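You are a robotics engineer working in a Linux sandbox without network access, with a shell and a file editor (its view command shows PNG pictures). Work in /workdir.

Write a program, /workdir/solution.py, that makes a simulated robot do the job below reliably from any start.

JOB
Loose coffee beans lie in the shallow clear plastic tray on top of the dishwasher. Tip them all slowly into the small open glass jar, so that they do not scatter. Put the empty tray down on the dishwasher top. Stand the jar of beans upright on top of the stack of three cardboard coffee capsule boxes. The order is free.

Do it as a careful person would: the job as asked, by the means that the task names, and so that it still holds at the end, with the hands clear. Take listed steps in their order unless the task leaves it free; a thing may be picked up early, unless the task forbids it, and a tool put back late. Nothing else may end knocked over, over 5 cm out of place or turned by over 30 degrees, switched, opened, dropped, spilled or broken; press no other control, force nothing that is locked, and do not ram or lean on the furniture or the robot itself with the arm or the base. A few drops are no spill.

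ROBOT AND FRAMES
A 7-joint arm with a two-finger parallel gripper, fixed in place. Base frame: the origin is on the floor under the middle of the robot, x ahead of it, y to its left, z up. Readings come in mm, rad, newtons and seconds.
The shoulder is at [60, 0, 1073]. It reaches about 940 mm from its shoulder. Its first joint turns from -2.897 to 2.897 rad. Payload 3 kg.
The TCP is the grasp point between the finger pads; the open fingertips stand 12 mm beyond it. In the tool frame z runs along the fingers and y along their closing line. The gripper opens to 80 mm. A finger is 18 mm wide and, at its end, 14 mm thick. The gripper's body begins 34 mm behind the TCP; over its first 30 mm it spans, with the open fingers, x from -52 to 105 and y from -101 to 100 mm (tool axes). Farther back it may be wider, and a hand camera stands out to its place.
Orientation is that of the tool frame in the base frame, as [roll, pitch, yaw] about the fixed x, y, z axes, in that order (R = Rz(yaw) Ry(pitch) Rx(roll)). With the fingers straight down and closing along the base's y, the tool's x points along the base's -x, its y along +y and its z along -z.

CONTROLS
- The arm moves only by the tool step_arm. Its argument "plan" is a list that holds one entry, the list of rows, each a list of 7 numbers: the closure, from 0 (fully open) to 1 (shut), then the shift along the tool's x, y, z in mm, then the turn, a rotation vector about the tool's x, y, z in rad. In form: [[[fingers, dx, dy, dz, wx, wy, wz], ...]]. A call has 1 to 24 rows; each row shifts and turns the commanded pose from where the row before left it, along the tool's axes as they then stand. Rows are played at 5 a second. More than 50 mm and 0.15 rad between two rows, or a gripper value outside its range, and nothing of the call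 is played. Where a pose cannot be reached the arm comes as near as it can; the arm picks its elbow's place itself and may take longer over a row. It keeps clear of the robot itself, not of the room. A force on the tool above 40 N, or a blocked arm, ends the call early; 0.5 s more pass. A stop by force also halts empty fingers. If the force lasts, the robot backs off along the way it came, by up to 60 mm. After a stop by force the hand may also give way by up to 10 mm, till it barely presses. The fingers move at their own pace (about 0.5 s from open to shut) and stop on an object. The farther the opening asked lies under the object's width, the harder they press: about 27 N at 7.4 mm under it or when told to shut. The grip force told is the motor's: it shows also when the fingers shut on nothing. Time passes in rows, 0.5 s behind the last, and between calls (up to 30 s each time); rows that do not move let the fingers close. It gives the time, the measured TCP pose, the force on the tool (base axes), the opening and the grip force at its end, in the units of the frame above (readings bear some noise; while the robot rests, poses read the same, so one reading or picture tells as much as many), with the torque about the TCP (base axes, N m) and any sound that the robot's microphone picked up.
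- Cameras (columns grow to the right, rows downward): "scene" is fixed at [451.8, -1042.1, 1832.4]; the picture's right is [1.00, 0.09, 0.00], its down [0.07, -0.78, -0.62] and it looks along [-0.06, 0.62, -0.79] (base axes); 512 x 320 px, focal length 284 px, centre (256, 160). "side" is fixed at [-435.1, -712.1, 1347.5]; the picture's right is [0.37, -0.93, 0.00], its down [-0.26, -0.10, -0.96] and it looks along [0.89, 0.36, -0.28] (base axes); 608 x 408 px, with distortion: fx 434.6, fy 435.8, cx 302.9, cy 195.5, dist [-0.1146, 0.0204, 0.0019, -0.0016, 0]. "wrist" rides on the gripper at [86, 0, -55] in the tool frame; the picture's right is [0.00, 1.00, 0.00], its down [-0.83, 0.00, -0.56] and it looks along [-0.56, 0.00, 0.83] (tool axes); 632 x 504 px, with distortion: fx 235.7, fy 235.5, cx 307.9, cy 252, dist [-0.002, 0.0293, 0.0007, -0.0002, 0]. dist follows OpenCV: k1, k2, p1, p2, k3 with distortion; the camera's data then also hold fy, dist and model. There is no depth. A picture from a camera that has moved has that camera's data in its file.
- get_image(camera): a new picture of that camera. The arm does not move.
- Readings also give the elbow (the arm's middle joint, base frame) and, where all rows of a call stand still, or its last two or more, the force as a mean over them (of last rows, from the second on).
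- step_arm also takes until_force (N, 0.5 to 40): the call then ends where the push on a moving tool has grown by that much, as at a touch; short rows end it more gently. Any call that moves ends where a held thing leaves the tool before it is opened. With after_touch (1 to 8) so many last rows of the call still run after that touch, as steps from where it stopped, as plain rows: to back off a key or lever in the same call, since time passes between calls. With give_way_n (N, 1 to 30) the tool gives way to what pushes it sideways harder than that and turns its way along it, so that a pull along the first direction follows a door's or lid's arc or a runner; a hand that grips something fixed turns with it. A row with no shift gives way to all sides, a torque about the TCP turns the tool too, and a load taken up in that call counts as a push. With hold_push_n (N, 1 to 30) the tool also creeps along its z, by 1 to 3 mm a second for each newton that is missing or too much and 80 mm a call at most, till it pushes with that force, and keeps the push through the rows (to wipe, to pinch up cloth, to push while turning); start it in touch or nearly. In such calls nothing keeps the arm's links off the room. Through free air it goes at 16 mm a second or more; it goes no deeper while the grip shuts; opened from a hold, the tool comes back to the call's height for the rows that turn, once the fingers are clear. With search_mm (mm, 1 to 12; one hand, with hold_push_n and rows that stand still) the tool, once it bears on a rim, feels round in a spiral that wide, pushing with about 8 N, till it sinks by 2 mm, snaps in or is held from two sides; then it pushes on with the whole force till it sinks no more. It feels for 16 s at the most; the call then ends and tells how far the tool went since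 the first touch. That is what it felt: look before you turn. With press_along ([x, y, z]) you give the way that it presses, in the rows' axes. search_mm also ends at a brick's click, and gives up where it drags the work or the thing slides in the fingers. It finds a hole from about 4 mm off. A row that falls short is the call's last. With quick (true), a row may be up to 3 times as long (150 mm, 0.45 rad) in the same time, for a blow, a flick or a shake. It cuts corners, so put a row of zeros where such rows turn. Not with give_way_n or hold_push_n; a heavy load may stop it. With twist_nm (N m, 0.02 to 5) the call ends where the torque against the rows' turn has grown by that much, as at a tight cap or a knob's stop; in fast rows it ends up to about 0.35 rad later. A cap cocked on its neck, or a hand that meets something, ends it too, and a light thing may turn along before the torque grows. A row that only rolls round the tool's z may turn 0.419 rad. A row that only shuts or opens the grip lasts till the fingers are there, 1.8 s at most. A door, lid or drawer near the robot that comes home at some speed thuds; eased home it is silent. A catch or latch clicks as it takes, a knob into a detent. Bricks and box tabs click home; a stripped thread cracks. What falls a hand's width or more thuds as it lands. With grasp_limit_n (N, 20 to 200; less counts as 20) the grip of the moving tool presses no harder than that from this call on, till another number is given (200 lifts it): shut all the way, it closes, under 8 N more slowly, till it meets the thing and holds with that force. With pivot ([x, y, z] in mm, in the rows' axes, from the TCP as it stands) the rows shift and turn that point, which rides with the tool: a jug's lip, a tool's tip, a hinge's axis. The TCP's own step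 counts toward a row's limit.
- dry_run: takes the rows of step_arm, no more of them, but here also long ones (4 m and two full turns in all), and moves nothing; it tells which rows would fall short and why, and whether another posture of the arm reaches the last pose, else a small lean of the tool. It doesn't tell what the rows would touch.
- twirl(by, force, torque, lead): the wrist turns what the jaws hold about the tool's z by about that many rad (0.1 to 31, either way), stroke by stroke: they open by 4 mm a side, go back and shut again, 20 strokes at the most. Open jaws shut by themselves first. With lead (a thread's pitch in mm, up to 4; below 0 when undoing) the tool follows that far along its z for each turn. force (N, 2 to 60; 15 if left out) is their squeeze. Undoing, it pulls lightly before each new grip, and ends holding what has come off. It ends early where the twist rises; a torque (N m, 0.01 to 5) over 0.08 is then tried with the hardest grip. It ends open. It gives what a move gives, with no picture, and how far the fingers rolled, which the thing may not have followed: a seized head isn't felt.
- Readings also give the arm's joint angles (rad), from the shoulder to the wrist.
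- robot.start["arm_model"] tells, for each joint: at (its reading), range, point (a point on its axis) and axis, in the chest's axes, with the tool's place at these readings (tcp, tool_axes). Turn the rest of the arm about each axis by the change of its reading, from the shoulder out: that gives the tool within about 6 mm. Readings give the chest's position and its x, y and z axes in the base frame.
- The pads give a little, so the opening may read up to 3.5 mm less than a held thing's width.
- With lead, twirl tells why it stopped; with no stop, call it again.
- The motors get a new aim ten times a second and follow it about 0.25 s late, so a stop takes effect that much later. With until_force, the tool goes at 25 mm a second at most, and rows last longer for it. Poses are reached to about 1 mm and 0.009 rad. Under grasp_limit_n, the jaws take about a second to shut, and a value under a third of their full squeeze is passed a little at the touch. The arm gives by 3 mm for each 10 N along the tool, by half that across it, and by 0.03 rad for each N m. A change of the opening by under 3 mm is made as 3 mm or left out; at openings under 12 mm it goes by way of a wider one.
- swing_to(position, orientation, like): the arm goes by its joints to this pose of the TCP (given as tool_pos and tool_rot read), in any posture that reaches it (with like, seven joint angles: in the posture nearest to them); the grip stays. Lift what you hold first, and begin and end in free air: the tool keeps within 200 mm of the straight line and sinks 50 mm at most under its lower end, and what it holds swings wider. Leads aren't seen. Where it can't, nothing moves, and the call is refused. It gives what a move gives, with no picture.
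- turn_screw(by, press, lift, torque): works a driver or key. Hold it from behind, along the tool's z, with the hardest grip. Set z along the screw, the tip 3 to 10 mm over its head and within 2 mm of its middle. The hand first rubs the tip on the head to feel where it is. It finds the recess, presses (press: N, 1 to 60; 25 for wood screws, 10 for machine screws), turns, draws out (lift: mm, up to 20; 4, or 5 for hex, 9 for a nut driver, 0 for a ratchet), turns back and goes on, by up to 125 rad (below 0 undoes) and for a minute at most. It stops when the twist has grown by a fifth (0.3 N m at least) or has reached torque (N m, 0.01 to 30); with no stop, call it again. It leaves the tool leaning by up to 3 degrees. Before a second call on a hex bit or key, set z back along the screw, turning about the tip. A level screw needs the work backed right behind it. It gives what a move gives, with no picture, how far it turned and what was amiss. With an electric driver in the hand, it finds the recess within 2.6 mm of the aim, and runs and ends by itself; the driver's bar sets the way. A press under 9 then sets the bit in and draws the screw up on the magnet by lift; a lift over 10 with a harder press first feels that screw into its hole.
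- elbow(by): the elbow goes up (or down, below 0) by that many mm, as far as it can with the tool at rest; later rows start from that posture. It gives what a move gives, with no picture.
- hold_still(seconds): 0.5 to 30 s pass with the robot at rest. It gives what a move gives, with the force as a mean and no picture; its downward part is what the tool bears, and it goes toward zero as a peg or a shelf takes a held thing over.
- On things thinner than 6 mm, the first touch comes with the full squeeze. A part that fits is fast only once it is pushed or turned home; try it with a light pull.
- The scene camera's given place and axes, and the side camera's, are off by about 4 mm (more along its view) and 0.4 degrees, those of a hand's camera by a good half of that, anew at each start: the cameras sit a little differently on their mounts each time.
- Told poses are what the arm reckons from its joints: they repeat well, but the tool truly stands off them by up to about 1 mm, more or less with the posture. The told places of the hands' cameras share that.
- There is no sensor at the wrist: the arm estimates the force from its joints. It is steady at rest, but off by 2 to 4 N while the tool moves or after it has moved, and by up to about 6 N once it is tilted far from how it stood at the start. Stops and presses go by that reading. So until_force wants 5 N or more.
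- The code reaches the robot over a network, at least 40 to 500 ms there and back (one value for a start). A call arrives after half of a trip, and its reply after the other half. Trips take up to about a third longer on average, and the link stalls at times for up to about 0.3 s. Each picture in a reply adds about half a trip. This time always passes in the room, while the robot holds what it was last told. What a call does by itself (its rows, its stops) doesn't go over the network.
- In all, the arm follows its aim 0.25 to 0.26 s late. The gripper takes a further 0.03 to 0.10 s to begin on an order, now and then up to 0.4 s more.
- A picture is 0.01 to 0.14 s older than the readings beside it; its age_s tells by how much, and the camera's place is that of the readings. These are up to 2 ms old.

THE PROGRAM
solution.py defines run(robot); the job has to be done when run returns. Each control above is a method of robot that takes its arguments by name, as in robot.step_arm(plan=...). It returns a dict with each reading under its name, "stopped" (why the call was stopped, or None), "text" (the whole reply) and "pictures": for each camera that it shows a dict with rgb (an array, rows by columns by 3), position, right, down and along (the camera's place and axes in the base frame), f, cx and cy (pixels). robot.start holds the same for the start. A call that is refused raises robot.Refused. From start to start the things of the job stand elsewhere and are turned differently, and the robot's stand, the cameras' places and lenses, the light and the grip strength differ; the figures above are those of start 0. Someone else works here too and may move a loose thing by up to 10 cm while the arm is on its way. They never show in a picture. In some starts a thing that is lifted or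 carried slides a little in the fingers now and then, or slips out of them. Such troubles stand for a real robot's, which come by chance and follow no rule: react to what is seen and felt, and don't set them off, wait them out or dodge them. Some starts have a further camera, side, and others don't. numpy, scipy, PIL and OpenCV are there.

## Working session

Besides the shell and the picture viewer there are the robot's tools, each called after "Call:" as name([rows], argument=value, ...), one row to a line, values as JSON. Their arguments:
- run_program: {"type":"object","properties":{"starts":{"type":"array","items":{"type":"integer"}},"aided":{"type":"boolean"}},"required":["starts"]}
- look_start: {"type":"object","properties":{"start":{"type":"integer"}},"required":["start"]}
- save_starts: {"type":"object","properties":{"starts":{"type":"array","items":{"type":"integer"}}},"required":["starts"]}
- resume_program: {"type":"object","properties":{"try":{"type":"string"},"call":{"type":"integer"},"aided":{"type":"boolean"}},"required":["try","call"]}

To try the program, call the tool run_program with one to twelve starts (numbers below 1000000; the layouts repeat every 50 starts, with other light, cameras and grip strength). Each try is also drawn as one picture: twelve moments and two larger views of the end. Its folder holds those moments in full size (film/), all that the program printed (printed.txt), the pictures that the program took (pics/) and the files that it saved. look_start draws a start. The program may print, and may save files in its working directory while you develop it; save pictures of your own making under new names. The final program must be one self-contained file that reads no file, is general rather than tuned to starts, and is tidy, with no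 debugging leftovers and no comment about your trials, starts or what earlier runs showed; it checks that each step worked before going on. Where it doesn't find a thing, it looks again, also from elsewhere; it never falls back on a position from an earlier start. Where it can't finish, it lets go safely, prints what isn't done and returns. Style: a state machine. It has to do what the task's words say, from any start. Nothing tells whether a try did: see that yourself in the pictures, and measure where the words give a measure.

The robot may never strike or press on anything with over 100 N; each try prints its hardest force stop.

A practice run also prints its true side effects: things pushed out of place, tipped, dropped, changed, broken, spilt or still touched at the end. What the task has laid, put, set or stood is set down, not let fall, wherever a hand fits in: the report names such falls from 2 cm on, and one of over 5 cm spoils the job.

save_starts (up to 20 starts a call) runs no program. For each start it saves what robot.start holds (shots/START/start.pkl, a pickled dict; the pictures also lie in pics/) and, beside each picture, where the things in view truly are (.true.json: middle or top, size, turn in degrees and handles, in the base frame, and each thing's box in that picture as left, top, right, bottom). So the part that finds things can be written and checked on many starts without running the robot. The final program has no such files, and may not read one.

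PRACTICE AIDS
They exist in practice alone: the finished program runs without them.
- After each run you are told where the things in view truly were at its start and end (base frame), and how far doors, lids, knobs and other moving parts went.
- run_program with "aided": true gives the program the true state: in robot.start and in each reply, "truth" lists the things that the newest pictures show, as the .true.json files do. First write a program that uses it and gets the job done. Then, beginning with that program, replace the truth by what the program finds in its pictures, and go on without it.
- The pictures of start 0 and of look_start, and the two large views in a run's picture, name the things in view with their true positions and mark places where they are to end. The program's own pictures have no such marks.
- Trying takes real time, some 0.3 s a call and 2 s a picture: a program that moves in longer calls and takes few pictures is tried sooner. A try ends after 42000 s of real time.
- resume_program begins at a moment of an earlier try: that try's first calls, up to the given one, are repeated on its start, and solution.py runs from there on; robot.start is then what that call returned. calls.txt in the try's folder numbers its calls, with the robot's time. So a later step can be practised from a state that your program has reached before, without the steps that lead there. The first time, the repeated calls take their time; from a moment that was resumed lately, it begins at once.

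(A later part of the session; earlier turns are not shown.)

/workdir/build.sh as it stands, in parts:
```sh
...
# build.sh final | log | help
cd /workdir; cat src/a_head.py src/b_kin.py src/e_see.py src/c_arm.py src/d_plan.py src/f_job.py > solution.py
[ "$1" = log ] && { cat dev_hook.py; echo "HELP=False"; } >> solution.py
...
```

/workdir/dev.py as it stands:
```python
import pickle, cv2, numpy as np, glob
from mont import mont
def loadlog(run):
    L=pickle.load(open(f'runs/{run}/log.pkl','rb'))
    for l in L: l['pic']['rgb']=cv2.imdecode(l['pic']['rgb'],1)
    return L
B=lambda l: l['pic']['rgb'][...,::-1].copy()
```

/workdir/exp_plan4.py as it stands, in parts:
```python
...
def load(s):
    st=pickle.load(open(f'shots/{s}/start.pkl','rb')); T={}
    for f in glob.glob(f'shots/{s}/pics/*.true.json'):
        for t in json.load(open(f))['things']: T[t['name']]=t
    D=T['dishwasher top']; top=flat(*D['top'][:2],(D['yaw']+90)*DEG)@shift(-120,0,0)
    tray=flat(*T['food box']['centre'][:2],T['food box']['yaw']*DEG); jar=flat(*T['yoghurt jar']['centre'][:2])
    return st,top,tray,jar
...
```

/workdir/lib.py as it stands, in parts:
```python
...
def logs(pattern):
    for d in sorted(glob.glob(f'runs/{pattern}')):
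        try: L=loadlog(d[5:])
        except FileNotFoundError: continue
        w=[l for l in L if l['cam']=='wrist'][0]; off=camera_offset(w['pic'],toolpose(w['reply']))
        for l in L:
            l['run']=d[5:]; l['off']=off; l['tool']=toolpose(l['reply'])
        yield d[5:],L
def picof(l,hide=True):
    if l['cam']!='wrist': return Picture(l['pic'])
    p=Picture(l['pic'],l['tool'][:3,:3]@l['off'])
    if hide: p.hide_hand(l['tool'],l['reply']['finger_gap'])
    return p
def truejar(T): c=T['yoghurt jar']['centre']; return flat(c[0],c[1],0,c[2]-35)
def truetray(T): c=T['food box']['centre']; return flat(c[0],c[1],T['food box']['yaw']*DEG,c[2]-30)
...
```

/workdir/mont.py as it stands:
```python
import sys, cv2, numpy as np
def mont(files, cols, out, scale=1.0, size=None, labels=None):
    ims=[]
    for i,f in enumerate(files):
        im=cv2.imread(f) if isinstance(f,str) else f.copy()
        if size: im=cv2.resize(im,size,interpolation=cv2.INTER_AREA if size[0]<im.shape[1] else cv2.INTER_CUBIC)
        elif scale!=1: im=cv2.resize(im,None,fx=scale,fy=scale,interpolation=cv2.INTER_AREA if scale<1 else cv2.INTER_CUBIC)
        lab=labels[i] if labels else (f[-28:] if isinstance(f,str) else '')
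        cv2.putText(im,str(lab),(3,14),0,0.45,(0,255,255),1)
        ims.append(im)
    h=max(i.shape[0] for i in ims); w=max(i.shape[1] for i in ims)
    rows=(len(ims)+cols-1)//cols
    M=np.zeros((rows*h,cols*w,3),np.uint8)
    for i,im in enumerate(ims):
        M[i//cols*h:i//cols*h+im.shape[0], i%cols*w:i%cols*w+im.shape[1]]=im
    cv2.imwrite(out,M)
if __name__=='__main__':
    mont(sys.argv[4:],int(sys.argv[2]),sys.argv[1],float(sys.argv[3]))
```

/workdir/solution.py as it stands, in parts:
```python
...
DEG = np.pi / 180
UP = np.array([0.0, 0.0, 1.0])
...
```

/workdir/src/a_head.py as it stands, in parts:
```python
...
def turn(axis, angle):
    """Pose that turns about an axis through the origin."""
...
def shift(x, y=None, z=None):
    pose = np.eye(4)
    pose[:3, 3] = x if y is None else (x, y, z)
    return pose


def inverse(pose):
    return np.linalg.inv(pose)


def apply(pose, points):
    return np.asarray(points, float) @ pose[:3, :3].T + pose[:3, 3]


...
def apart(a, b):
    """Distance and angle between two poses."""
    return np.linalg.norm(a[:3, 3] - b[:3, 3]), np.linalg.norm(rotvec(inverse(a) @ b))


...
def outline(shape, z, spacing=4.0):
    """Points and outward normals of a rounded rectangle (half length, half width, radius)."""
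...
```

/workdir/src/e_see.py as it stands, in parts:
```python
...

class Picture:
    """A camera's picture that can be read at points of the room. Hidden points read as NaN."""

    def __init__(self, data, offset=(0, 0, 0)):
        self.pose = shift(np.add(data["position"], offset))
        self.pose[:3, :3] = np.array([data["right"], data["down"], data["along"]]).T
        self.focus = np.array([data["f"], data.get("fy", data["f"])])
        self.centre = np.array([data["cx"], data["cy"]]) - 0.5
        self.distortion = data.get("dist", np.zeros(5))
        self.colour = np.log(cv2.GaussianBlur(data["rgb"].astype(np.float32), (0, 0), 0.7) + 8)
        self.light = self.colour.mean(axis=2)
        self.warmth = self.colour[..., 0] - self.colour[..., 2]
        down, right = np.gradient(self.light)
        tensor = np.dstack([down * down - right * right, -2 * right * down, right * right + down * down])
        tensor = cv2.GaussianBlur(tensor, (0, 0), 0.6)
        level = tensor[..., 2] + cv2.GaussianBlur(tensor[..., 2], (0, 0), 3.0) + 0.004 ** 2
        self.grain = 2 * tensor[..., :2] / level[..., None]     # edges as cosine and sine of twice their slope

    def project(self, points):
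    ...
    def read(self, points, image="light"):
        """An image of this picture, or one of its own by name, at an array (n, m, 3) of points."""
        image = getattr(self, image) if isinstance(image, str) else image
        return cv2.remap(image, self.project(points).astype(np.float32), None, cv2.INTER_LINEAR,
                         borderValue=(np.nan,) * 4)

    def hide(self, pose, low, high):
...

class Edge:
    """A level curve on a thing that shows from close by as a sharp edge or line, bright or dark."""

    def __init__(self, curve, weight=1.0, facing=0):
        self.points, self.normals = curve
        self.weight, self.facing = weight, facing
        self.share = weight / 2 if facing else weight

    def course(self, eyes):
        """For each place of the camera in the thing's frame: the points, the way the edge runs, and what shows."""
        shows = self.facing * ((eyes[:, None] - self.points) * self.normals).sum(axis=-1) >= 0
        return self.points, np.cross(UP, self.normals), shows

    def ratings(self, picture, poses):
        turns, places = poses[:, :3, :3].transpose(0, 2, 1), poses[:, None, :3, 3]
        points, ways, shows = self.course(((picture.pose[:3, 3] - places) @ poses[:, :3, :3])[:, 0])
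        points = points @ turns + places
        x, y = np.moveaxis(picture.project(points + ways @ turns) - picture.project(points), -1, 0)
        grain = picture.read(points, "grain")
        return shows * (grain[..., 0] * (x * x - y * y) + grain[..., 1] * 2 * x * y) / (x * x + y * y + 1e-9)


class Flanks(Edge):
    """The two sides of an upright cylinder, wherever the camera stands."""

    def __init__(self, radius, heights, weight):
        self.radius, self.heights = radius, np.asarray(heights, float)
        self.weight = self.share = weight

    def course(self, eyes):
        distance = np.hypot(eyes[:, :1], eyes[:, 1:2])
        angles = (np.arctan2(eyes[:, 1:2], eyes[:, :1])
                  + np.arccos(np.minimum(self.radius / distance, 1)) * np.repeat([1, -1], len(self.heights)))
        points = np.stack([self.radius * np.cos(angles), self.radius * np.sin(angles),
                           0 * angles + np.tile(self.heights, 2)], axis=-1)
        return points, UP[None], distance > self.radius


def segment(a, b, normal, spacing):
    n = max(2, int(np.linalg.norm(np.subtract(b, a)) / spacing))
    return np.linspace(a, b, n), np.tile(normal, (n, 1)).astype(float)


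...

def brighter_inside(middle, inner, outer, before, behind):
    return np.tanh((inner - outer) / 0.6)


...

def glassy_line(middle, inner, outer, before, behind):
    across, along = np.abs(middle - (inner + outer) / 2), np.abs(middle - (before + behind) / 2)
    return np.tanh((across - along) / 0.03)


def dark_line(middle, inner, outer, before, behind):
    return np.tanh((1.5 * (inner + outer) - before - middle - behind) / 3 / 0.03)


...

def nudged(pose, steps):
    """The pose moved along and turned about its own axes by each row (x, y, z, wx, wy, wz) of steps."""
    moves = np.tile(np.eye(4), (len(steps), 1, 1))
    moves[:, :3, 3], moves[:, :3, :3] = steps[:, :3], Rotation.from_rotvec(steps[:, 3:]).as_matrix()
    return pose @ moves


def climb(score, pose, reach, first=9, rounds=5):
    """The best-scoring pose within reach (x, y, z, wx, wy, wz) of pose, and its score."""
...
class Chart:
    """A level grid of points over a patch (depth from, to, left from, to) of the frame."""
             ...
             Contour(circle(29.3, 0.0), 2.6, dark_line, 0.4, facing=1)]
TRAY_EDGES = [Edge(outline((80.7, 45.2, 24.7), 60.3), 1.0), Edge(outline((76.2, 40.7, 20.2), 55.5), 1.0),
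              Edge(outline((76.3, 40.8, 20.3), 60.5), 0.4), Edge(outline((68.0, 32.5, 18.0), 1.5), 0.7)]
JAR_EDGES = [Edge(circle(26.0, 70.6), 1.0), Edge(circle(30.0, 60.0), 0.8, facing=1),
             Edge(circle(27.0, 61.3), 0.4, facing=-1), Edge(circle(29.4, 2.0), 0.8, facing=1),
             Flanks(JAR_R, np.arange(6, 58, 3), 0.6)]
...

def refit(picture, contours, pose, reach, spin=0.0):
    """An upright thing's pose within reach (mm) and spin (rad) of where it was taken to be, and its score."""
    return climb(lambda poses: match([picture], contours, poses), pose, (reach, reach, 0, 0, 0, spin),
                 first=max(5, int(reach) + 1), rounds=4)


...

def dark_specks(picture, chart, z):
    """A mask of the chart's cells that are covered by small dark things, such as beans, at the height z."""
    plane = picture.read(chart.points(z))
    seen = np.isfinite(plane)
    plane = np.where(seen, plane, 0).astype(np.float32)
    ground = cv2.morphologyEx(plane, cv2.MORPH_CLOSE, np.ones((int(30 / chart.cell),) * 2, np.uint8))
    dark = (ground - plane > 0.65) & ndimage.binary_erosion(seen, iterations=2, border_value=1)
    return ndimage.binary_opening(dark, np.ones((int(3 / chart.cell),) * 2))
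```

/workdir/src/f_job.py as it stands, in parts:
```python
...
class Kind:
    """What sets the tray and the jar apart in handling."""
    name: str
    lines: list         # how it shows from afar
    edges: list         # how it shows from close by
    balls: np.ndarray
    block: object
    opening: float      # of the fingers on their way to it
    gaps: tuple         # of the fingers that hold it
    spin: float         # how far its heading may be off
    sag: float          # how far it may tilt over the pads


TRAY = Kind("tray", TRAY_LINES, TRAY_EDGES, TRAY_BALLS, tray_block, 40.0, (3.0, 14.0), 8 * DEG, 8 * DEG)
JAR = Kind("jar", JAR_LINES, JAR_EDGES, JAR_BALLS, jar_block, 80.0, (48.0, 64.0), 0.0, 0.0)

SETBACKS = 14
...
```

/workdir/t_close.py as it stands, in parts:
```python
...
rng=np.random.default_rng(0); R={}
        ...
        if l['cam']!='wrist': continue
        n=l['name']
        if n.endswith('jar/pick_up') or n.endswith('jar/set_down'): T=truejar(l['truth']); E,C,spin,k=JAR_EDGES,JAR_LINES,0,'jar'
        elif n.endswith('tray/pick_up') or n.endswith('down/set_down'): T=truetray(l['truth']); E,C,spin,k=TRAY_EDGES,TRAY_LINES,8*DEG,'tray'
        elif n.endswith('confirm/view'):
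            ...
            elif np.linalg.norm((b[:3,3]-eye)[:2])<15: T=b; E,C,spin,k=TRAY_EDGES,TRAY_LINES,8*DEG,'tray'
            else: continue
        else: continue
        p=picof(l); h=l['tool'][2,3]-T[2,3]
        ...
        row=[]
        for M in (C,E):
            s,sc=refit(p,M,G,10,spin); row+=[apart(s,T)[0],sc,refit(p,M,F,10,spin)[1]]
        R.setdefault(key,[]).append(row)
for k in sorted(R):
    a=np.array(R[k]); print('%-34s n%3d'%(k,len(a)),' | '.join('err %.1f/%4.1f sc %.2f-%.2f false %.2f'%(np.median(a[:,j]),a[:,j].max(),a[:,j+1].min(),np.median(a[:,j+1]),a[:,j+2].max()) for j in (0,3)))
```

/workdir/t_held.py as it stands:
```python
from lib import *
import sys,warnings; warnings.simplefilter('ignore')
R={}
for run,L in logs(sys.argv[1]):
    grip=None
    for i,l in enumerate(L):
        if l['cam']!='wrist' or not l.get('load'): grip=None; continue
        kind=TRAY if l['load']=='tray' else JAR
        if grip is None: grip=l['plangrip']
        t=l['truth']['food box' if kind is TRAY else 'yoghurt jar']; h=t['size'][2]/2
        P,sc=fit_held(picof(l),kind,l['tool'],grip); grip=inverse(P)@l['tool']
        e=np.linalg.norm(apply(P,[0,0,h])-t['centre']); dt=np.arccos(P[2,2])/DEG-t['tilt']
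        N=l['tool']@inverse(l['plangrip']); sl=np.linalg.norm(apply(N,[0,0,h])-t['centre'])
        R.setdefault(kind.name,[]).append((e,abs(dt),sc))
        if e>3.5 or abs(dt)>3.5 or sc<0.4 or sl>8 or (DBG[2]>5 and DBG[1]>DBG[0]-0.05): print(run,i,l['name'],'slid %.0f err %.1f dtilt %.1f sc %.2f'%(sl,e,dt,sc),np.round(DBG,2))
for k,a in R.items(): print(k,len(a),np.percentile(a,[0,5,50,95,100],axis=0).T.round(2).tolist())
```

View /workdir/v/a.png

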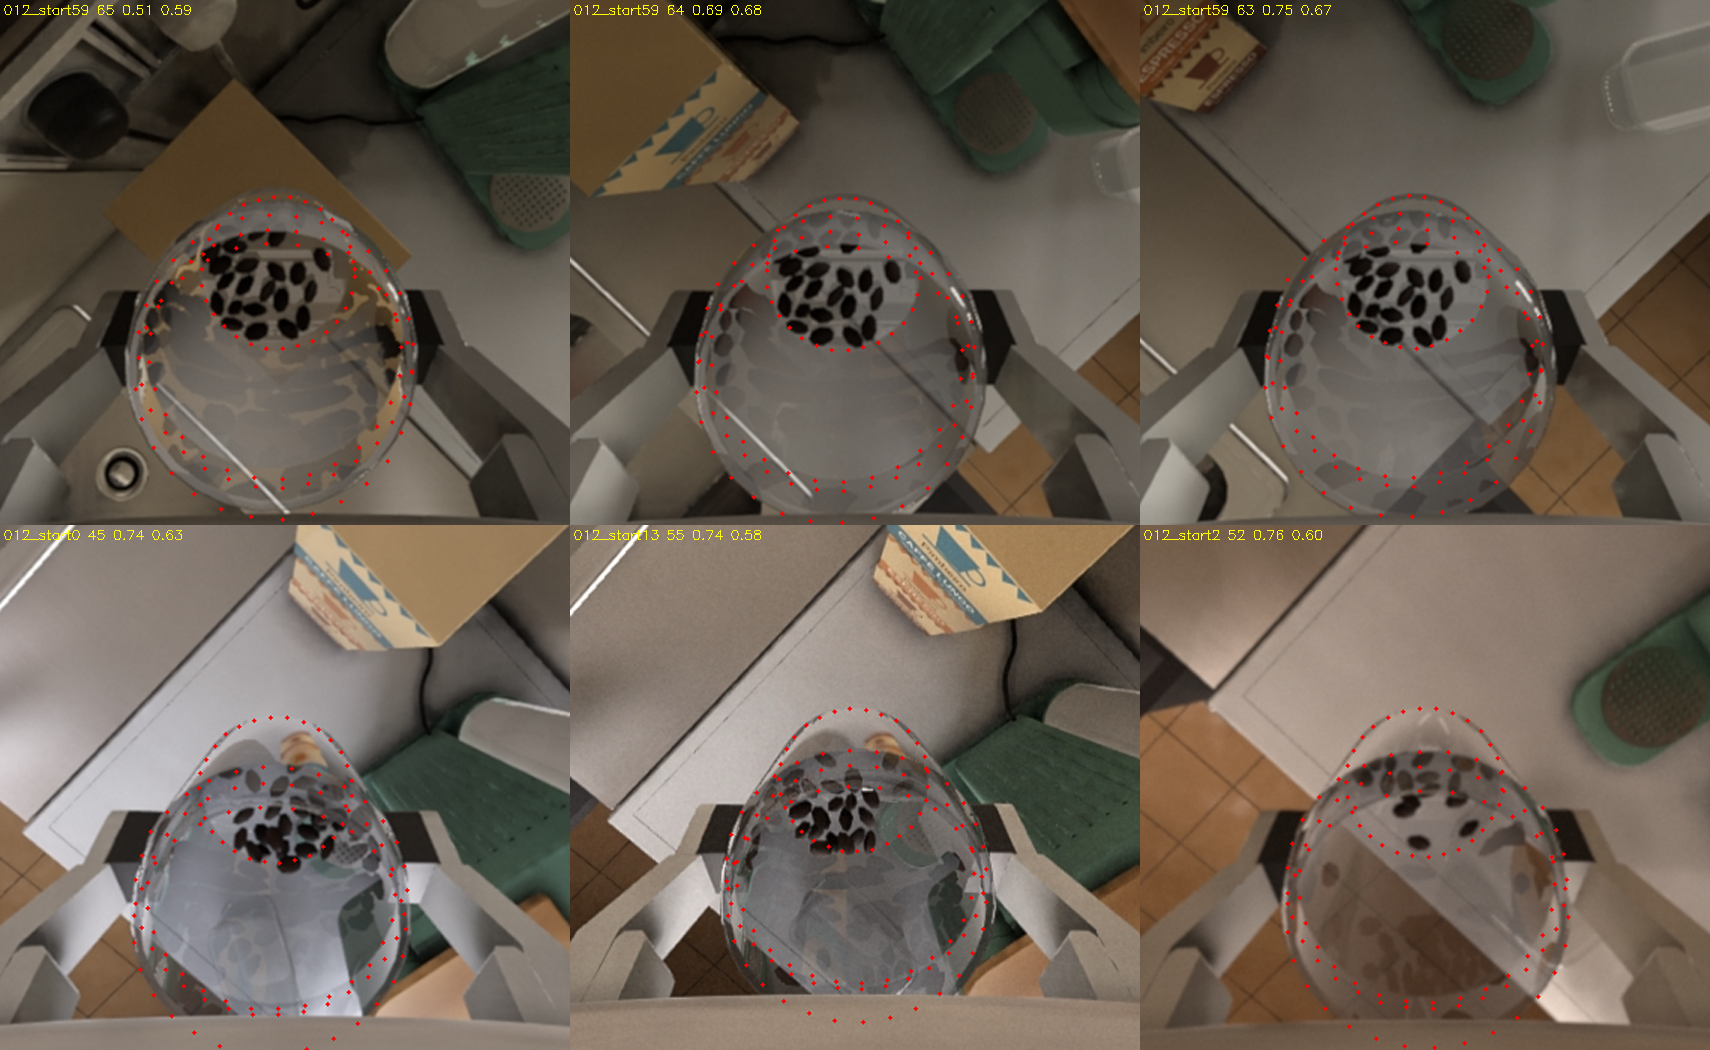

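```bash
cd /workdir && python3 - <<'E'
s=open('src/e_see.py').read()
s=s.replace("down, right = np.gradient(self.light)","down, right = np.gradient(self.light - cv2.GaussianBlur(self.light, (0, 0), 3.0))")
s=s.replace("+ 0.004 ** 2","+ 0.0025 ** 2")
a=s.index('class Edge:'); b=s.index('def segment')
s=s[:a]+'''class Edge:
    """A level curve on a thing that shows from close by as a sharp edge or line, bright or dark."""

    def __init__(self, curve, weight, facing=0):
        self.points, self.normals = curve
        self.weight, self.facing = weight, facing

    def course(self, eyes):
        """For each place of the camera in the thing's frame: the points, the way the edge runs, and what shows."""
        shows = self.facing * ((eyes[:, None] - self.points) * self.normals).sum(axis=-1) >= 0
        return self.points, np.cross(UP, self.normals), shows

    def ratings(self, picture, poses):
        """How well the picture's grain follows the edge at each point, with the thing at each of the poses."""
        turns, places = poses[:, :3, :3].transpose(0, 2, 1), poses[:, None, :3, 3]
        points, ways, shows = self.course(((picture.pose[:3, 3] - places) @ poses[:, :3, :3])[:, 0])
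        points = points @ turns + places
        pixels = picture.project(points)
        x, y = np.moveaxis(picture.project(points + ways @ turns) - pixels, -1, 0)
        grain = sample(picture.grain, pixels)
        rating = (grain[..., 0] * (x * x - y * y) + grain[..., 1] * 2 * x * y) / (x * x + y * y + 1e-9)
        return np.where(shows, rating, np.nan)


class Flanks(Edge):
    """The two sides of an upright cylinder, wherever the camera stands."""

    def __init__(self, radius, heights, weight):
        self.radius, self.heights, self.weight = radius, np.asarray(heights, float), weight

    def course(self, eyes):
        distance = np.hypot(eyes[:, :1], eyes[:, 1:2])
        angles = (np.arctan2(eyes[:, 1:2], eyes[:, :1])
                  + np.arccos(np.minimum(self.radius / distance, 1)) * np.repeat([1, -1], len(self.heights)))
        points = np.stack([self.radius * np.cos(angles), self.radius * np.sin(angles),
                           0 * angles + np.tile(self.heights, 2)], axis=-1)
        return points, UP[None], distance > self.radius


'''+s[b:]
s=s.replace('''        return cv2.remap(image, self.project(points).astype(np.float32), None, cv2.INTER_LINEAR,
                         borderValue=(np.nan,) * 4)
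''','''        return sample(image, self.project(points))
''')
s=s.replace('''class Picture:''','''def sample(image, pixels):
    return cv2.remap(image, pixels.astype(np.float32), None, cv2.INTER_LINEAR, borderValue=(np.nan,) * 4)


class Picture:''',1)
a=s.index('def glassy_line'); b=s.index('def dark_line'); s=s[:a]+s[b:]
s=s.replace('''def nudged(''','''def agreement(picture, edges, poses, least=0.3):
    """The mean rating of those parts of the edges that show, for each of the poses."""
    ratings = [(edge.weight, edge.ratings(picture, poses)) for edge in edges]
    total = sum(weight * np.nan_to_num(rating).mean(axis=1) for weight, rating in ratings)
    shown = sum(weight * np.isfinite(rating).mean(axis=1) for weight, rating in ratings)
    return total / np.maximum(shown, least * sum(edge.weight for edge in edges))


def nudged(''',1)
a=s.index('def refit'); b=s.index('def dark_specks')
s=s[:a]+'''def refit(picture, edges, pose, reach, spin=0.0, least=0.3):
    """An upright thing's pose within reach (mm) and spin (rad) of where it was taken to be, and its score."""
    return climb(lambda poses: agreement(picture, edges, poses, least), pose, (reach, reach, 0, 0, 0, spin),
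                 first=int(reach) + 3 if spin else 2 * int(reach) + 1, rounds=4)


def fit_held(picture, kind, tool, grip):
    """The pose of a thing in the fingers, and its score. It may have crept, sagged, or slid down and swung."""
    pivot = tool @ turn("y", np.arctan2(-grip[0, 2], grip[0, 0]))
    thing = inverse(pivot) @ tool @ inverse(grip)

    def score(pivots):
        return agreement(picture, kind.edges, pivots @ thing)

    def settle(pose):
        pose, _ = climb(score, pose, (1, 1, 0, kind.sag, 0, 0), 9 if kind.sag else 3, 2)
        pose, _ = climb(score, pose, (3, 1, 2, 0, 0, 0), 5, 2)
        return climb(score, pose, (0.5, 0.5, 0.5, kind.sag / 6, 0, 0), 3, 1)

    down = -pivot[2, :3] * [1, 0, 1]
    down /= max(np.linalg.norm(down), 0.3)
    slides = nudged(pivot, np.array([[*(drop * down + aside * np.cross(down, (0, 1, 0))), 0, swing, 0]
                                     for drop in np.arange(0, 42, 1.2) for aside in np.arange(-4.5, 5, 1.5)
                                     for swing in kind.swings if drop > 8 or abs(swing) > 5 * DEG]))
    kept, slid = settle(pivot), settle(slides[np.argmax(score(slides))])
    DBG[:] = [kept[1], slid[1], apart(kept[0], slid[0])[0]]
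    pose, rating = slid if slid[1] > kept[1] + 0.1 else kept
    return pose @ thing, rating
DBG = []


'''+s[b:]
open('src/e_see.py','w').write(s)
s=open('src/f_job.py').read()
s=s.replace('''may tilt over the pads
''','''may tilt over the pads
    swings: np.ndarray  # how it may turn between them
''').replace("(3.0, 14.0), 8 * DEG, 8 * DEG)","(3.0, 14.0),\n            8 * DEG, 6 * DEG, np.arange(-15, 16, 3) * DEG)").replace("(48.0, 64.0), 0.0, 0.0)","(48.0, 64.0),\n           0.0, 0.0, np.zeros(1))")
open('src/f_job.py','w').write(s)
s=open('t_close.py').read()
s=s.replace("for M in (C,E):","for M in (E,):").replace("for j in (0,3)","for j in (0,)")
s=s.replace("        else: continue\n        p=picof","""        elif n[:4]=='pour' and n[4:6] in('25','50','70','84','96'):
            T=truejar(l['truth']); p=picof(l); G=T@shift(*rng.uniform(-5,5,2),0); s,sc=refit(p,JAR_EDGES,G,10,0,0.2)
            R.setdefault(n,[]).append([apart(s,T)[0],sc,max(refit(p,JAR_EDGES,T@shift(30*np.cos(a),30*np.sin(a),0),10,0,0.2)[1] for a in np.arange(6)+rng.random())]); continue
        else: continue
        p=picof""")
open('t_close.py','w').write(s)
s=open('t_held.py').read()
s=s.replace("if e>3.5 or abs(dt)>3.5 or sc<0.4 or sl>8 or (DBG[2]>5 and DBG[1]>DBG[0]-0.05)","if e>4.5 or abs(dt)>3.5 or sc<0.3 or sl>8 or (DBG[2]>5 and DBG[1]>DBG[0]+0.03)")
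open('t_held.py','w').write(s)
E
(python3 t_held.py '01[12]*' > v/1.txt 2>&1 ; echo done >> v/1.txt) & time python3 t_close.py; wait; head -50 v/1.txt
```

```text
jar confirm                        n 27 err 1.0/ 2.8 sc 0.83-1.06 false 0.28
jar move_jar pick_up hover         n 10 err 1.3/ 1.6 sc 0.88-0.94 false 0.21
jar move_jar pick_up low           n  5 err 0.9/ 3.3 sc 0.74-0.77 false 0.38
jar move_jar set_down hover        n  3 err 0.9/ 1.5 sc 0.82-0.85 false 0.14
jar stack_jar pick_up hover        n 24 err 1.0/ 1.7 sc 0.78-0.89 false 0.22
jar stack_jar pick_up low          n 12 err 0.7/ 2.2 sc 0.76-0.82 false 0.37
jar stack_jar set_down hover       n 10 err 0.5/ 1.9 sc 0.74-0.81 false 0.37
pour25/advance                     n 10 err 2.0/ 2.8 sc 0.71-0.82 false 0.49
pour50/advance                     n 10 err 2.5/ 4.3 sc 0.63-0.77 false 0.60
pour70/advance                     n 10 err 1.5/ 2.7 sc 0.69-0.78 false 0.38
pour84/advance                     n 10 err 1.7/ 3.7 sc 0.49-0.66 false 0.33
pour96/advance                     n 10 err 2.1/ 4.4 sc 0.49-0.58 false 0.41
tray confirm                       n 27 err 1.1/ 2.0 sc 0.75-0.89 false 0.54
tray fetch_tray pick_up hover      n 20 err 0.8/ 1.1 sc 0.66-0.82 false 0.50
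tray fetch_tray pick_up low        n 10 err 1.4/ 2.0 sc 0.52-0.79 false 0.57
tray put_tray_down set_down hover  n 10 err 0.7/ 1.4 sc 0.65-0.95 false 0.57
012_start2 17 move_jar/carry/advance slid 23 err 1.4 dtilt 0.3 sc 0.94 [ 0.36  0.94 24.5 ]
012_start2 38 pour124/advance slid 2 err 3.2 dtilt 0.0 sc 0.28 [ 0.28  0.25 18.72]
012_start58 16 move_jar/carry/advance slid 23 err 2.2 dtilt 0.2 sc 0.94 [ 0.41  0.94 20.8 ]
012_start59 40 stack_jar/carry/advance slid 22 err 1.8 dtilt 0.2 sc 0.86 [ 0.63  0.86 24.8 ]
012_start59 50 stack_jar/carry/advance slid 36 err 3.5 dtilt -0.9 sc 0.80 [ 0.58  0.8  36.31]
tray 180 [[0.46, 0.8, 1.66, 2.91, 3.8], [0.01, 0.04, 0.52, 1.79, 2.73], [0.28, 0.43, 0.63, 0.81, 0.9]]
jar 80 [[0.3, 0.47, 1.22, 2.71, 3.83], [0.02, 0.04, 0.23, 0.66, 0.92], [0.46, 0.65, 0.81, 0.95, 0.97]]
done
real	1m2.988s
user	1m2.099s
sys	0m0.458s
```

```bash
cd /workdir && python3 - <<'E'
s=open('src/e_see.py').read()
a=s.index('TRAY_EDGES ='); b=s.index('JAR_EDGES =')
s=s[:a]+'''TRAY_EDGES = [Edge(thinned(outline(shape, z, 3.0)), weight)
              for shape, z, weight in (((80.7, 45.2, 24.7), 60.3, 1.0), ((76.2, 40.7, 20.2), 55.5, 1.0),
                                       ((76.3, 40.8, 20.3), 60.5, 0.4), ((68.0, 32.5, 18.0), 1.5, 0.7))]
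'''+s[b:]
s=s.replace('''def brighter_inside''','''def thinned(curve):
    """An outline with few points left on its long sides, since these say nothing of where its ends are."""
    points, normals = curve
    keep = (np.abs(normals[:, 0]) > 0.01) | (np.arange(len(points)) % 4 == 0)
    return points[keep], normals[keep]


def brighter_inside''',1)
open('src/e_see.py','w').write(s)
s=open('t_close.py').read()
s=s.replace("refit(p,M,F,10,spin)[1]]","max(refit(p,M,f,10,spin)[1] for f in ((F,T@shift(rng.uniform(25,60),0,0),T@shift(-rng.uniform(25,60),0,0)) if spin else (F,)))]")
s=s.replace("n=l['name']\n","n=l['name']\n        if 'jar' in n or n[:4]=='pour': continue\n")
open('t_close2.py','w').write(s)
E
(python3 t_held.py '01[12]*' > v/1.txt 2>&1 ; echo done >> v/1.txt) & time python3 t_close2.py; wait; head -50 v/1.txt
```

```text
jar confirm                        n 27 err 1.1/ 2.6 sc 0.84-1.05 false 0.20
tray confirm                       n 27 err 1.1/ 2.1 sc 0.71-0.84 false 0.41
tray fetch_tray pick_up hover      n 20 err 0.8/ 1.0 sc 0.68-0.79 false 0.42
tray fetch_tray pick_up low        n 10 err 1.3/ 2.0 sc 0.49-0.78 false 0.43
tray put_tray_down set_down hover  n 10 err 0.8/ 1.3 sc 0.69-0.88 false 0.47
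011_start55 25 pour96/advance slid 1 err 1.1 dtilt 0.3 sc 0.28 [ 0.28  0.27 14.08]
012_start0 29 put_tray_down/advance slid 6 err 2.2 dtilt 3.6 sc 0.68 [ 0.68  0.52 10.3 ]
012_start2 17 move_jar/carry/advance slid 23 err 1.4 dtilt 0.3 sc 0.94 [ 0.36  0.94 24.5 ]
012_start58 16 move_jar/carry/advance slid 23 err 2.2 dtilt 0.2 sc 0.94 [ 0.41  0.94 20.8 ]
012_start59 40 stack_jar/carry/advance slid 22 err 1.8 dtilt 0.2 sc 0.86 [ 0.63  0.86 24.8 ]
012_start59 50 stack_jar/carry/advance slid 36 err 3.5 dtilt -0.9 sc 0.80 [ 0.58  0.8  36.31]
tray 180 [[0.4, 0.82, 1.68, 2.94, 4.44], [0.0, 0.1, 0.68, 1.91, 3.58], [0.28, 0.43, 0.64, 0.81, 0.89]]
jar 80 [[0.3, 0.47, 1.22, 2.71, 3.83], [0.02, 0.04, 0.23, 0.66, 0.92], [0.46, 0.65, 0.81, 0.95, 0.97]]
done
real	0m55.093s
user	0m54.377s
sys	0m0.336s
```

```bash
cd /workdir && cat > t_beans.py <<'E'
from lib import *
import sys
ims=[];labs=[]
for run,L in logs(sys.argv[1]):
    after=False; row=[]
    for i,l in enumerate(L):
        if l['name'].startswith('put_tray_down'): after=True
        if not l['name'].endswith('confirm/view'): continue
        p=picof(l); eye=p.pose[:3,3]; T=truetray(l['truth']); J=truejar(l['truth'])
        if np.linalg.norm((T[:3,3]-eye)[:2])<15:
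            ch=Chart(T,(-74,74,-39,39),0.7); m=dark_specks(p,ch,3.0); row.append(('A' if after else 'b')+'T%.0f'%(m.sum()*0.49))
        elif np.linalg.norm((J[:3,3]-eye)[:2])<15:
            ch=Chart(J,(-28,28,-28,28),0.7); m=dark_specks(p,ch,3.0); row.append(('A' if after else 'b')+'J%.0f'%(m.sum()*0.49))
            if after and not any(run in x for x in labs): ims.append(B(l)[:420,60:560]); labs.append(run)
    print(run,row)
mont(ims,4,'v/a.png',0.9,labels=labs)
E
python3 t_beans.py '01[12]*'
```

```text
011_start54 ['bT205', 'bJ0', 'AT0', 'AJ486']
011_start55 ['bT495', 'bJ0', 'AT0', 'AJ794']
012_start0 ['bT537', 'bJ0', 'AT0', 'AJ680']
012_start13 ['bT651', 'bJ0', 'AJ823', 'AT0']
012_start2 ['bT237', 'bJ0', 'bT281', 'bJ0', 'AT0', 'AJ735']
012_start56 ['bT448', 'bJ0', 'bT467', 'bJ0', 'AT0', 'AJ583']
012_start57 ['bT566', 'bJ0', 'bT539', 'bJ0', 'AT0', 'AJ802']
012_start58 ['bT601', 'bJ0', 'bT595', 'bJ0', 'AT0', 'AJ686']
012_start59 ['bT512', 'bJ0', 'AT0', 'AJ767', 'AT0', 'AJ687', 'AT0', 'AJ629']
012_start60 ['bT494', 'bJ0', 'bT545', 'bJ0', 'AT0', 'AJ707']
```

View /workdir/v/a.png

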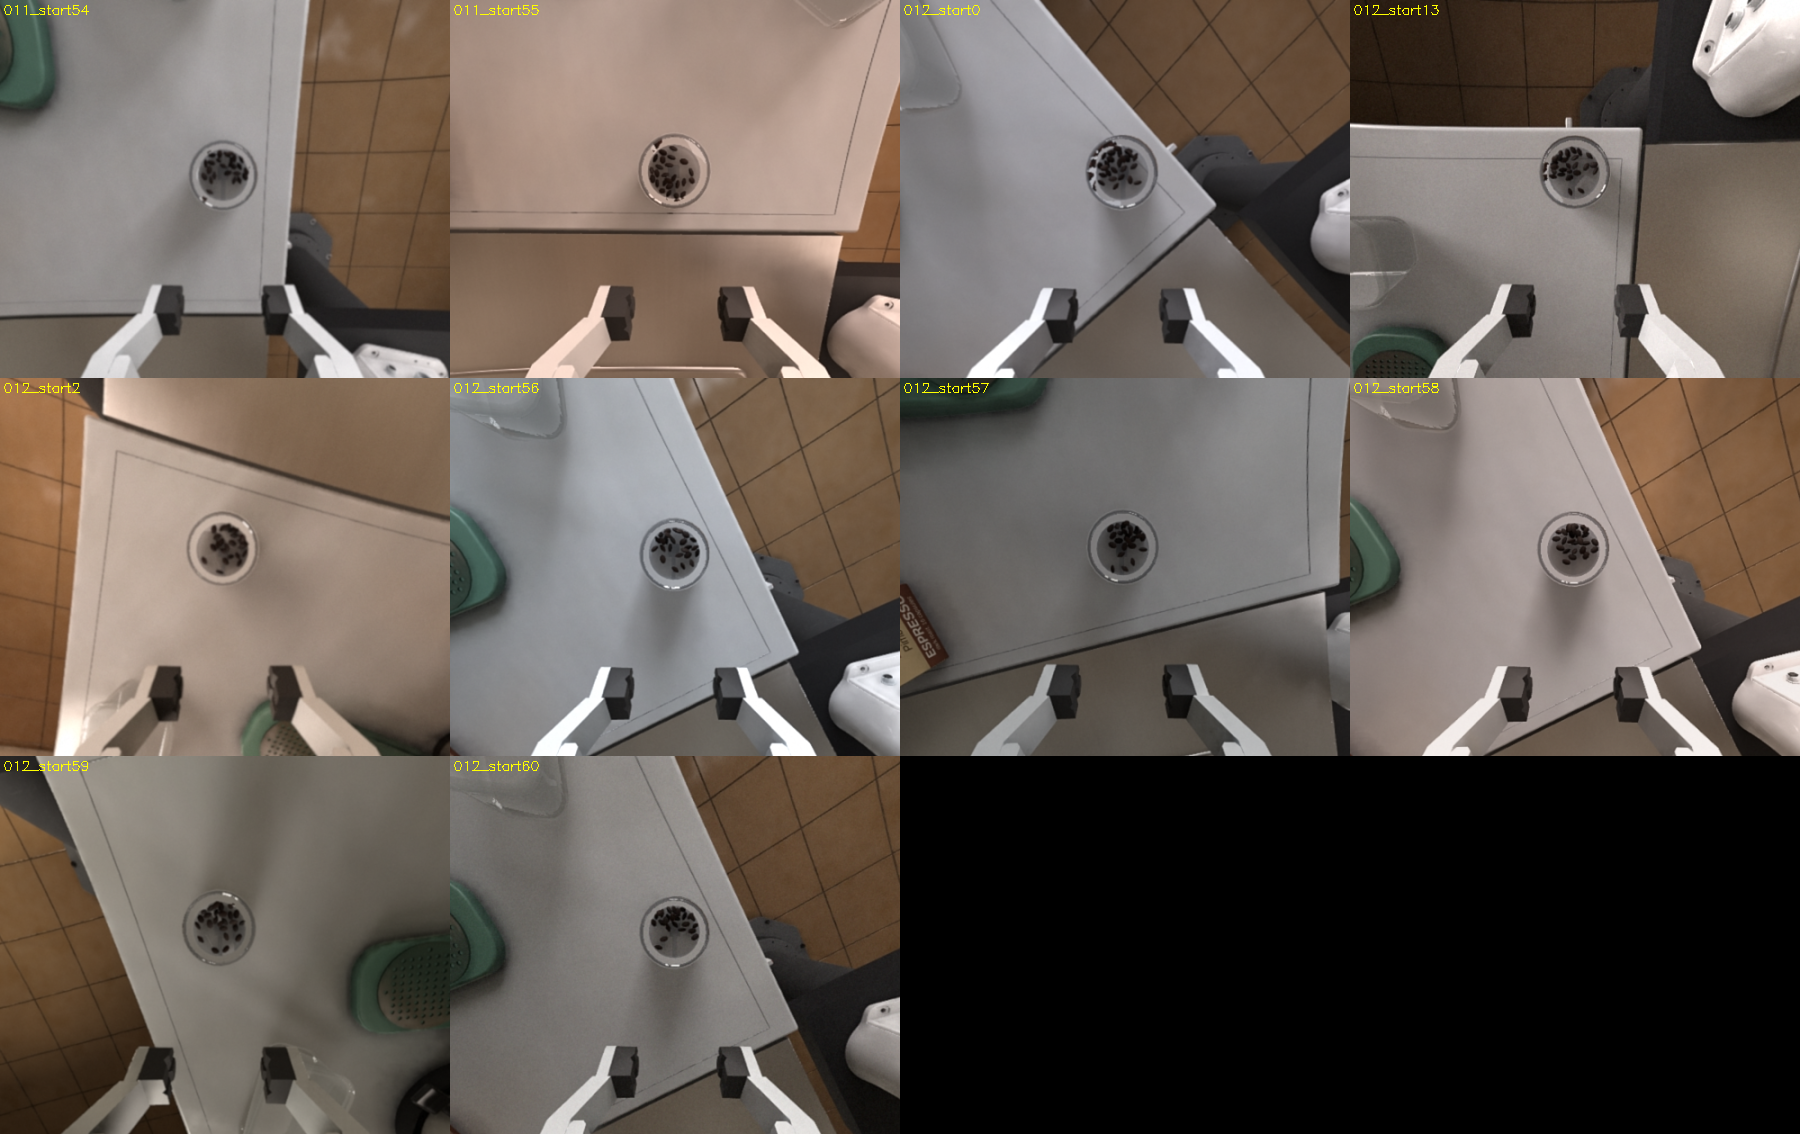

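```bash
cd /workdir && cat > t_beans.py <<'E'
from lib import *
import sys
def depth(picture,chart,z):
    plane = picture.read(chart.points(z)); seen=np.isfinite(plane)
    plane = np.where(seen, plane, np.nanmedian(plane)).astype(np.float32)
    ground = cv2.morphologyEx(plane, cv2.MORPH_CLOSE, np.ones((int(30 / chart.cell),) * 2, np.uint8))
    d=cv2.morphologyEx(ground-plane,cv2.MORPH_OPEN,cv2.getStructuringElement(cv2.MORPH_ELLIPSE,(5,5)))
    return d*ndimage.binary_erosion(seen, iterations=3, border_value=1)
for run,L in logs(sys.argv[1]):
    after=False; row=[]
    for i,l in enumerate(L):
        if l['name'].startswith('put_tray_down'): after=True
        if not l['name'].endswith('confirm/view'): continue
        p=picof(l); eye=p.pose[:3,3]; T=truetray(l['truth']); J=truejar(l['truth'])
        if np.linalg.norm((T[:3,3]-eye)[:2])<15:
            d=depth(p,Chart(T,(-70,70,-35,35),0.7),3.0)
            pk=d[(d==ndimage.maximum_filter(d,9))&(d>0.3)]
            row.append('AT %.2f'%d.max() if after else 'bT %s'%np.percentile(pk,[10,50]).round(2))
        elif np.linalg.norm((J[:3,3]-eye)[:2])<15 and not after:
            row.append('bJ %.2f'%depth(p,Chart(J,(-20,20,-20,20),0.7),3.0).max())
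    print(run,*row)
E
python3 t_beans.py '01[12]*'
```

```text
011_start54 bT [0.57 0.66] bJ 0.11 AT 0.16
011_start55 bT [0.63 0.82] bJ 0.11 AT 0.17
012_start0 bT [0.71 0.83] bJ 0.12 AT 0.18
012_start13 bT [0.68 0.88] bJ 0.14 AT 0.18
012_start2 bT [0.58 0.65] bJ 0.07 bT [0.54 0.68] bJ 0.06 AT 0.36
012_start56 bT [0.7  0.82] bJ 0.23 bT [0.65 0.79] bJ 0.12 AT 0.28
012_start57 bT [0.7  0.86] bJ 0.11 bT [0.71 0.87] bJ 0.11 AT 0.25
012_start58 bT [0.77 0.92] bJ 0.08 bT [0.72 0.88] bJ 0.12 AT 0.24
012_start59 bT [0.64 0.81] bJ 0.27 AT 0.47 AT 0.49 AT 0.45
012_start60 bT [0.75 0.86] bJ 0.11 bT [0.75 0.89] bJ 0.17 AT 0.23
```

```bash
cd /workdir && python3 - <<'E'
from lib import *
ims=[];labs=[]
for run,L in logs('01[12]_start[25]*'):
    if run[9:] not in('54','59','2','56'): continue
    after=False; got=set()
    for i,l in enumerate(L):
        if l['name'].startswith('put_tray_down'): after=True
        if not l['name'].endswith('confirm/view'): continue
        p=picof(l); eye=p.pose[:3,3]; T=truetray(l['truth'])
        if np.linalg.norm((T[:3,3]-eye)[:2])<15 and after not in got:
            got.add(after); im=p.read(Chart(T,(-100,100,-60,60),0.45).points(3.0),B(l).astype(np.float32)); ims.append(np.uint8(np.nan_to_num(im))); labs.append(run)
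mont(ims,4,'v/a.png',labels=labs)
E
```

```text
(no output)
```

View /workdir/v/a.png

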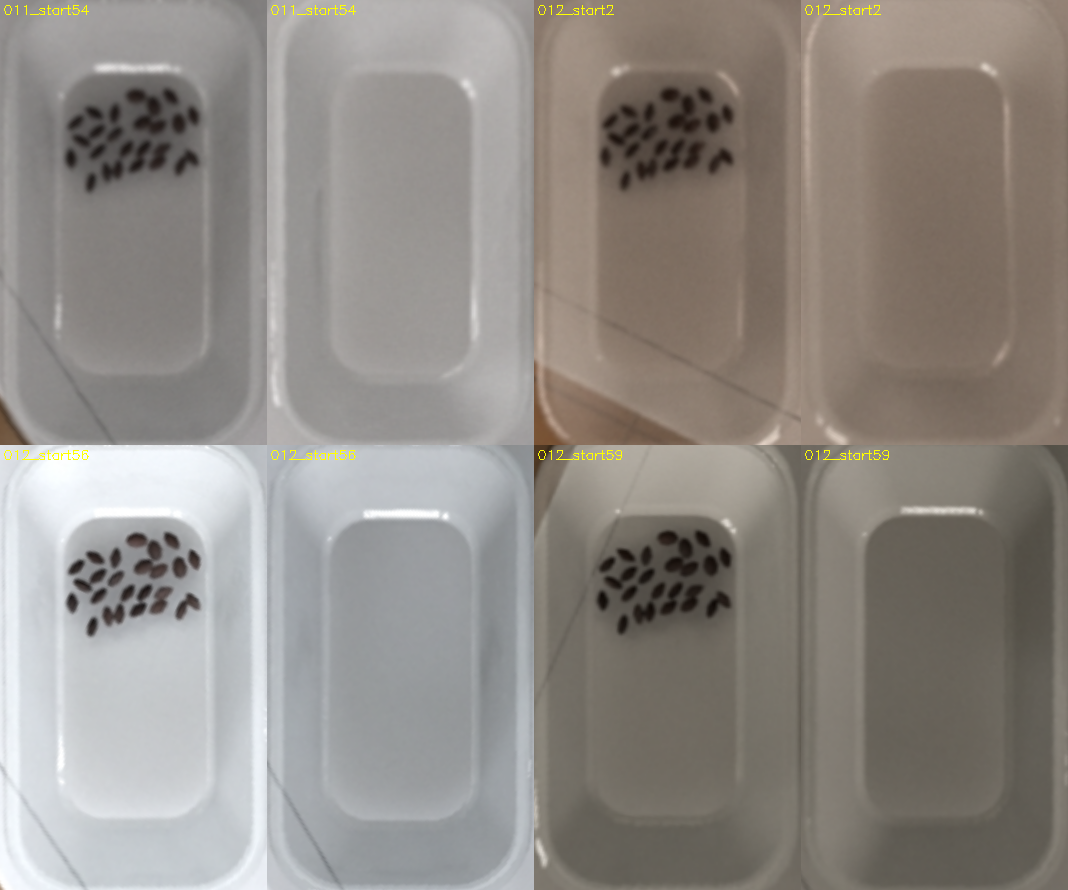

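```bash
cd /workdir && python3 - <<'E'
s=open('src/e_see.py').read()
a=s.index('def dark_specks')
s=s[:a]+'''def beans_on(picture, pose, half_length, half_width):
    """Places (n, 3) of beans, or of heaps of them, on a level patch about the pose."""
    chart = Chart(pose, (-half_length - 12, half_length + 12, -half_width - 12, half_width + 12), 0.8)
    points = chart.points(3.0)
    plane = picture.read(points)
    seen = ndimage.binary_erosion(np.isfinite(plane), iterations=5, border_value=1)
    ground = cv2.medianBlur((np.nan_to_num(plane, nan=np.nanmedian(plane)) * 40).astype(np.uint8), 35) / 40
    dark = ndimage.binary_opening((ground - plane > 0.36) & seen, np.ones((4, 4)))
    dark &= (np.abs(chart.local[..., :2]) < (half_length, half_width)).all(axis=-1)
    labels, count = ndimage.label(dark)
    return np.array([points[labels == k + 1].mean(axis=0) for k in range(count)]).reshape(-1, 3)
'''
open('src/e_see.py','w').write(s)
E
cat > t_beans.py <<'E'
from lib import *
import sys
for run,L in logs(sys.argv[1]):
    after=False; row=[]
    for i,l in enumerate(L):
        if l['name'].startswith('put_tray_down'): after=True
        if not l['name'].endswith('confirm/view'): continue
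        p=picof(l); eye=p.pose[:3,3]; T=truetray(l['truth']); J=truejar(l['truth'])
        if np.linalg.norm((T[:3,3]-eye)[:2])<15: row.append('bA'[after]+'T%d'%len(beans_on(p,T,68,33)))
        elif np.linalg.norm((J[:3,3]-eye)[:2])<15:
            b=beans_on(p,J,150,150); loc=apply(inverse(l['top']),b); r=np.linalg.norm(b[:,:2]-J[:2,3],axis=1)
            ok=(loc[:,0]>8)&(loc[:,0]<230)&(abs(loc[:,1])<292)&(r>48)
            row.append('bA'[after]+'J%d'%len(beans_on(p,J,20,20))+'/%d'%ok.sum())
    N=pickle.load(open(f'runs/{run}/notes.pkl','rb'))
    sd=[(n[3]['stopped'] is not None,round(n[3]['contact_force'][2])) for k,n in enumerate(N) if n[2].endswith('set_down') and n[1]=='step_arm' and N[k+1][2].endswith('release')]
    print(run,*row,sd)
E
python3 t_beans.py '01[12]*'
```

```text
011_start54 bT14 bJ0/0 AT0 AJ9/0 [(False, 3), (False, 3)]
011_start55 bT16 bJ0/0 AT0 AJ14/0 [(True, 3), (False, 5)]
012_start0 bT19 bJ0/0 AT0 AJ10/0 [(False, 2), (False, 12)]
012_start13 bT21 bJ0/0 AJ11/0 AT0 [(False, 0), (False, -1)]
012_start2 bT15 bJ0/0 bT17 bJ0/0 AT0 AJ8/0 [(False, 4), (False, 5), (False, 6)]
012_start56 bT20 bJ0/12 bT20 bJ0/6 AT0 AJ13/0 [(True, -1), (False, 0), (False, 5)]
012_start57 bT20 bJ0/0 bT18 bJ0/0 AT0 AJ13/0 [(False, 2), (False, 2)]
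012_start58 bT21 bJ0/0 bT20 bJ0/0 AT0 AJ10/0 [(True, 1), (True, 0), (False, 3), (False, 5)]
012_start59 bT19 bJ0/18 AT0 AJ13/0 AT0 AJ15/0 AT0 AJ13/0 [(False, 7), (True, 3), (True, 3), (False, 7)]
012_start60 bT17 bJ0/10 bT17 bJ0/0 AT0 AJ8/0 [(True, 1), (True, 0), (True, 0)]
```

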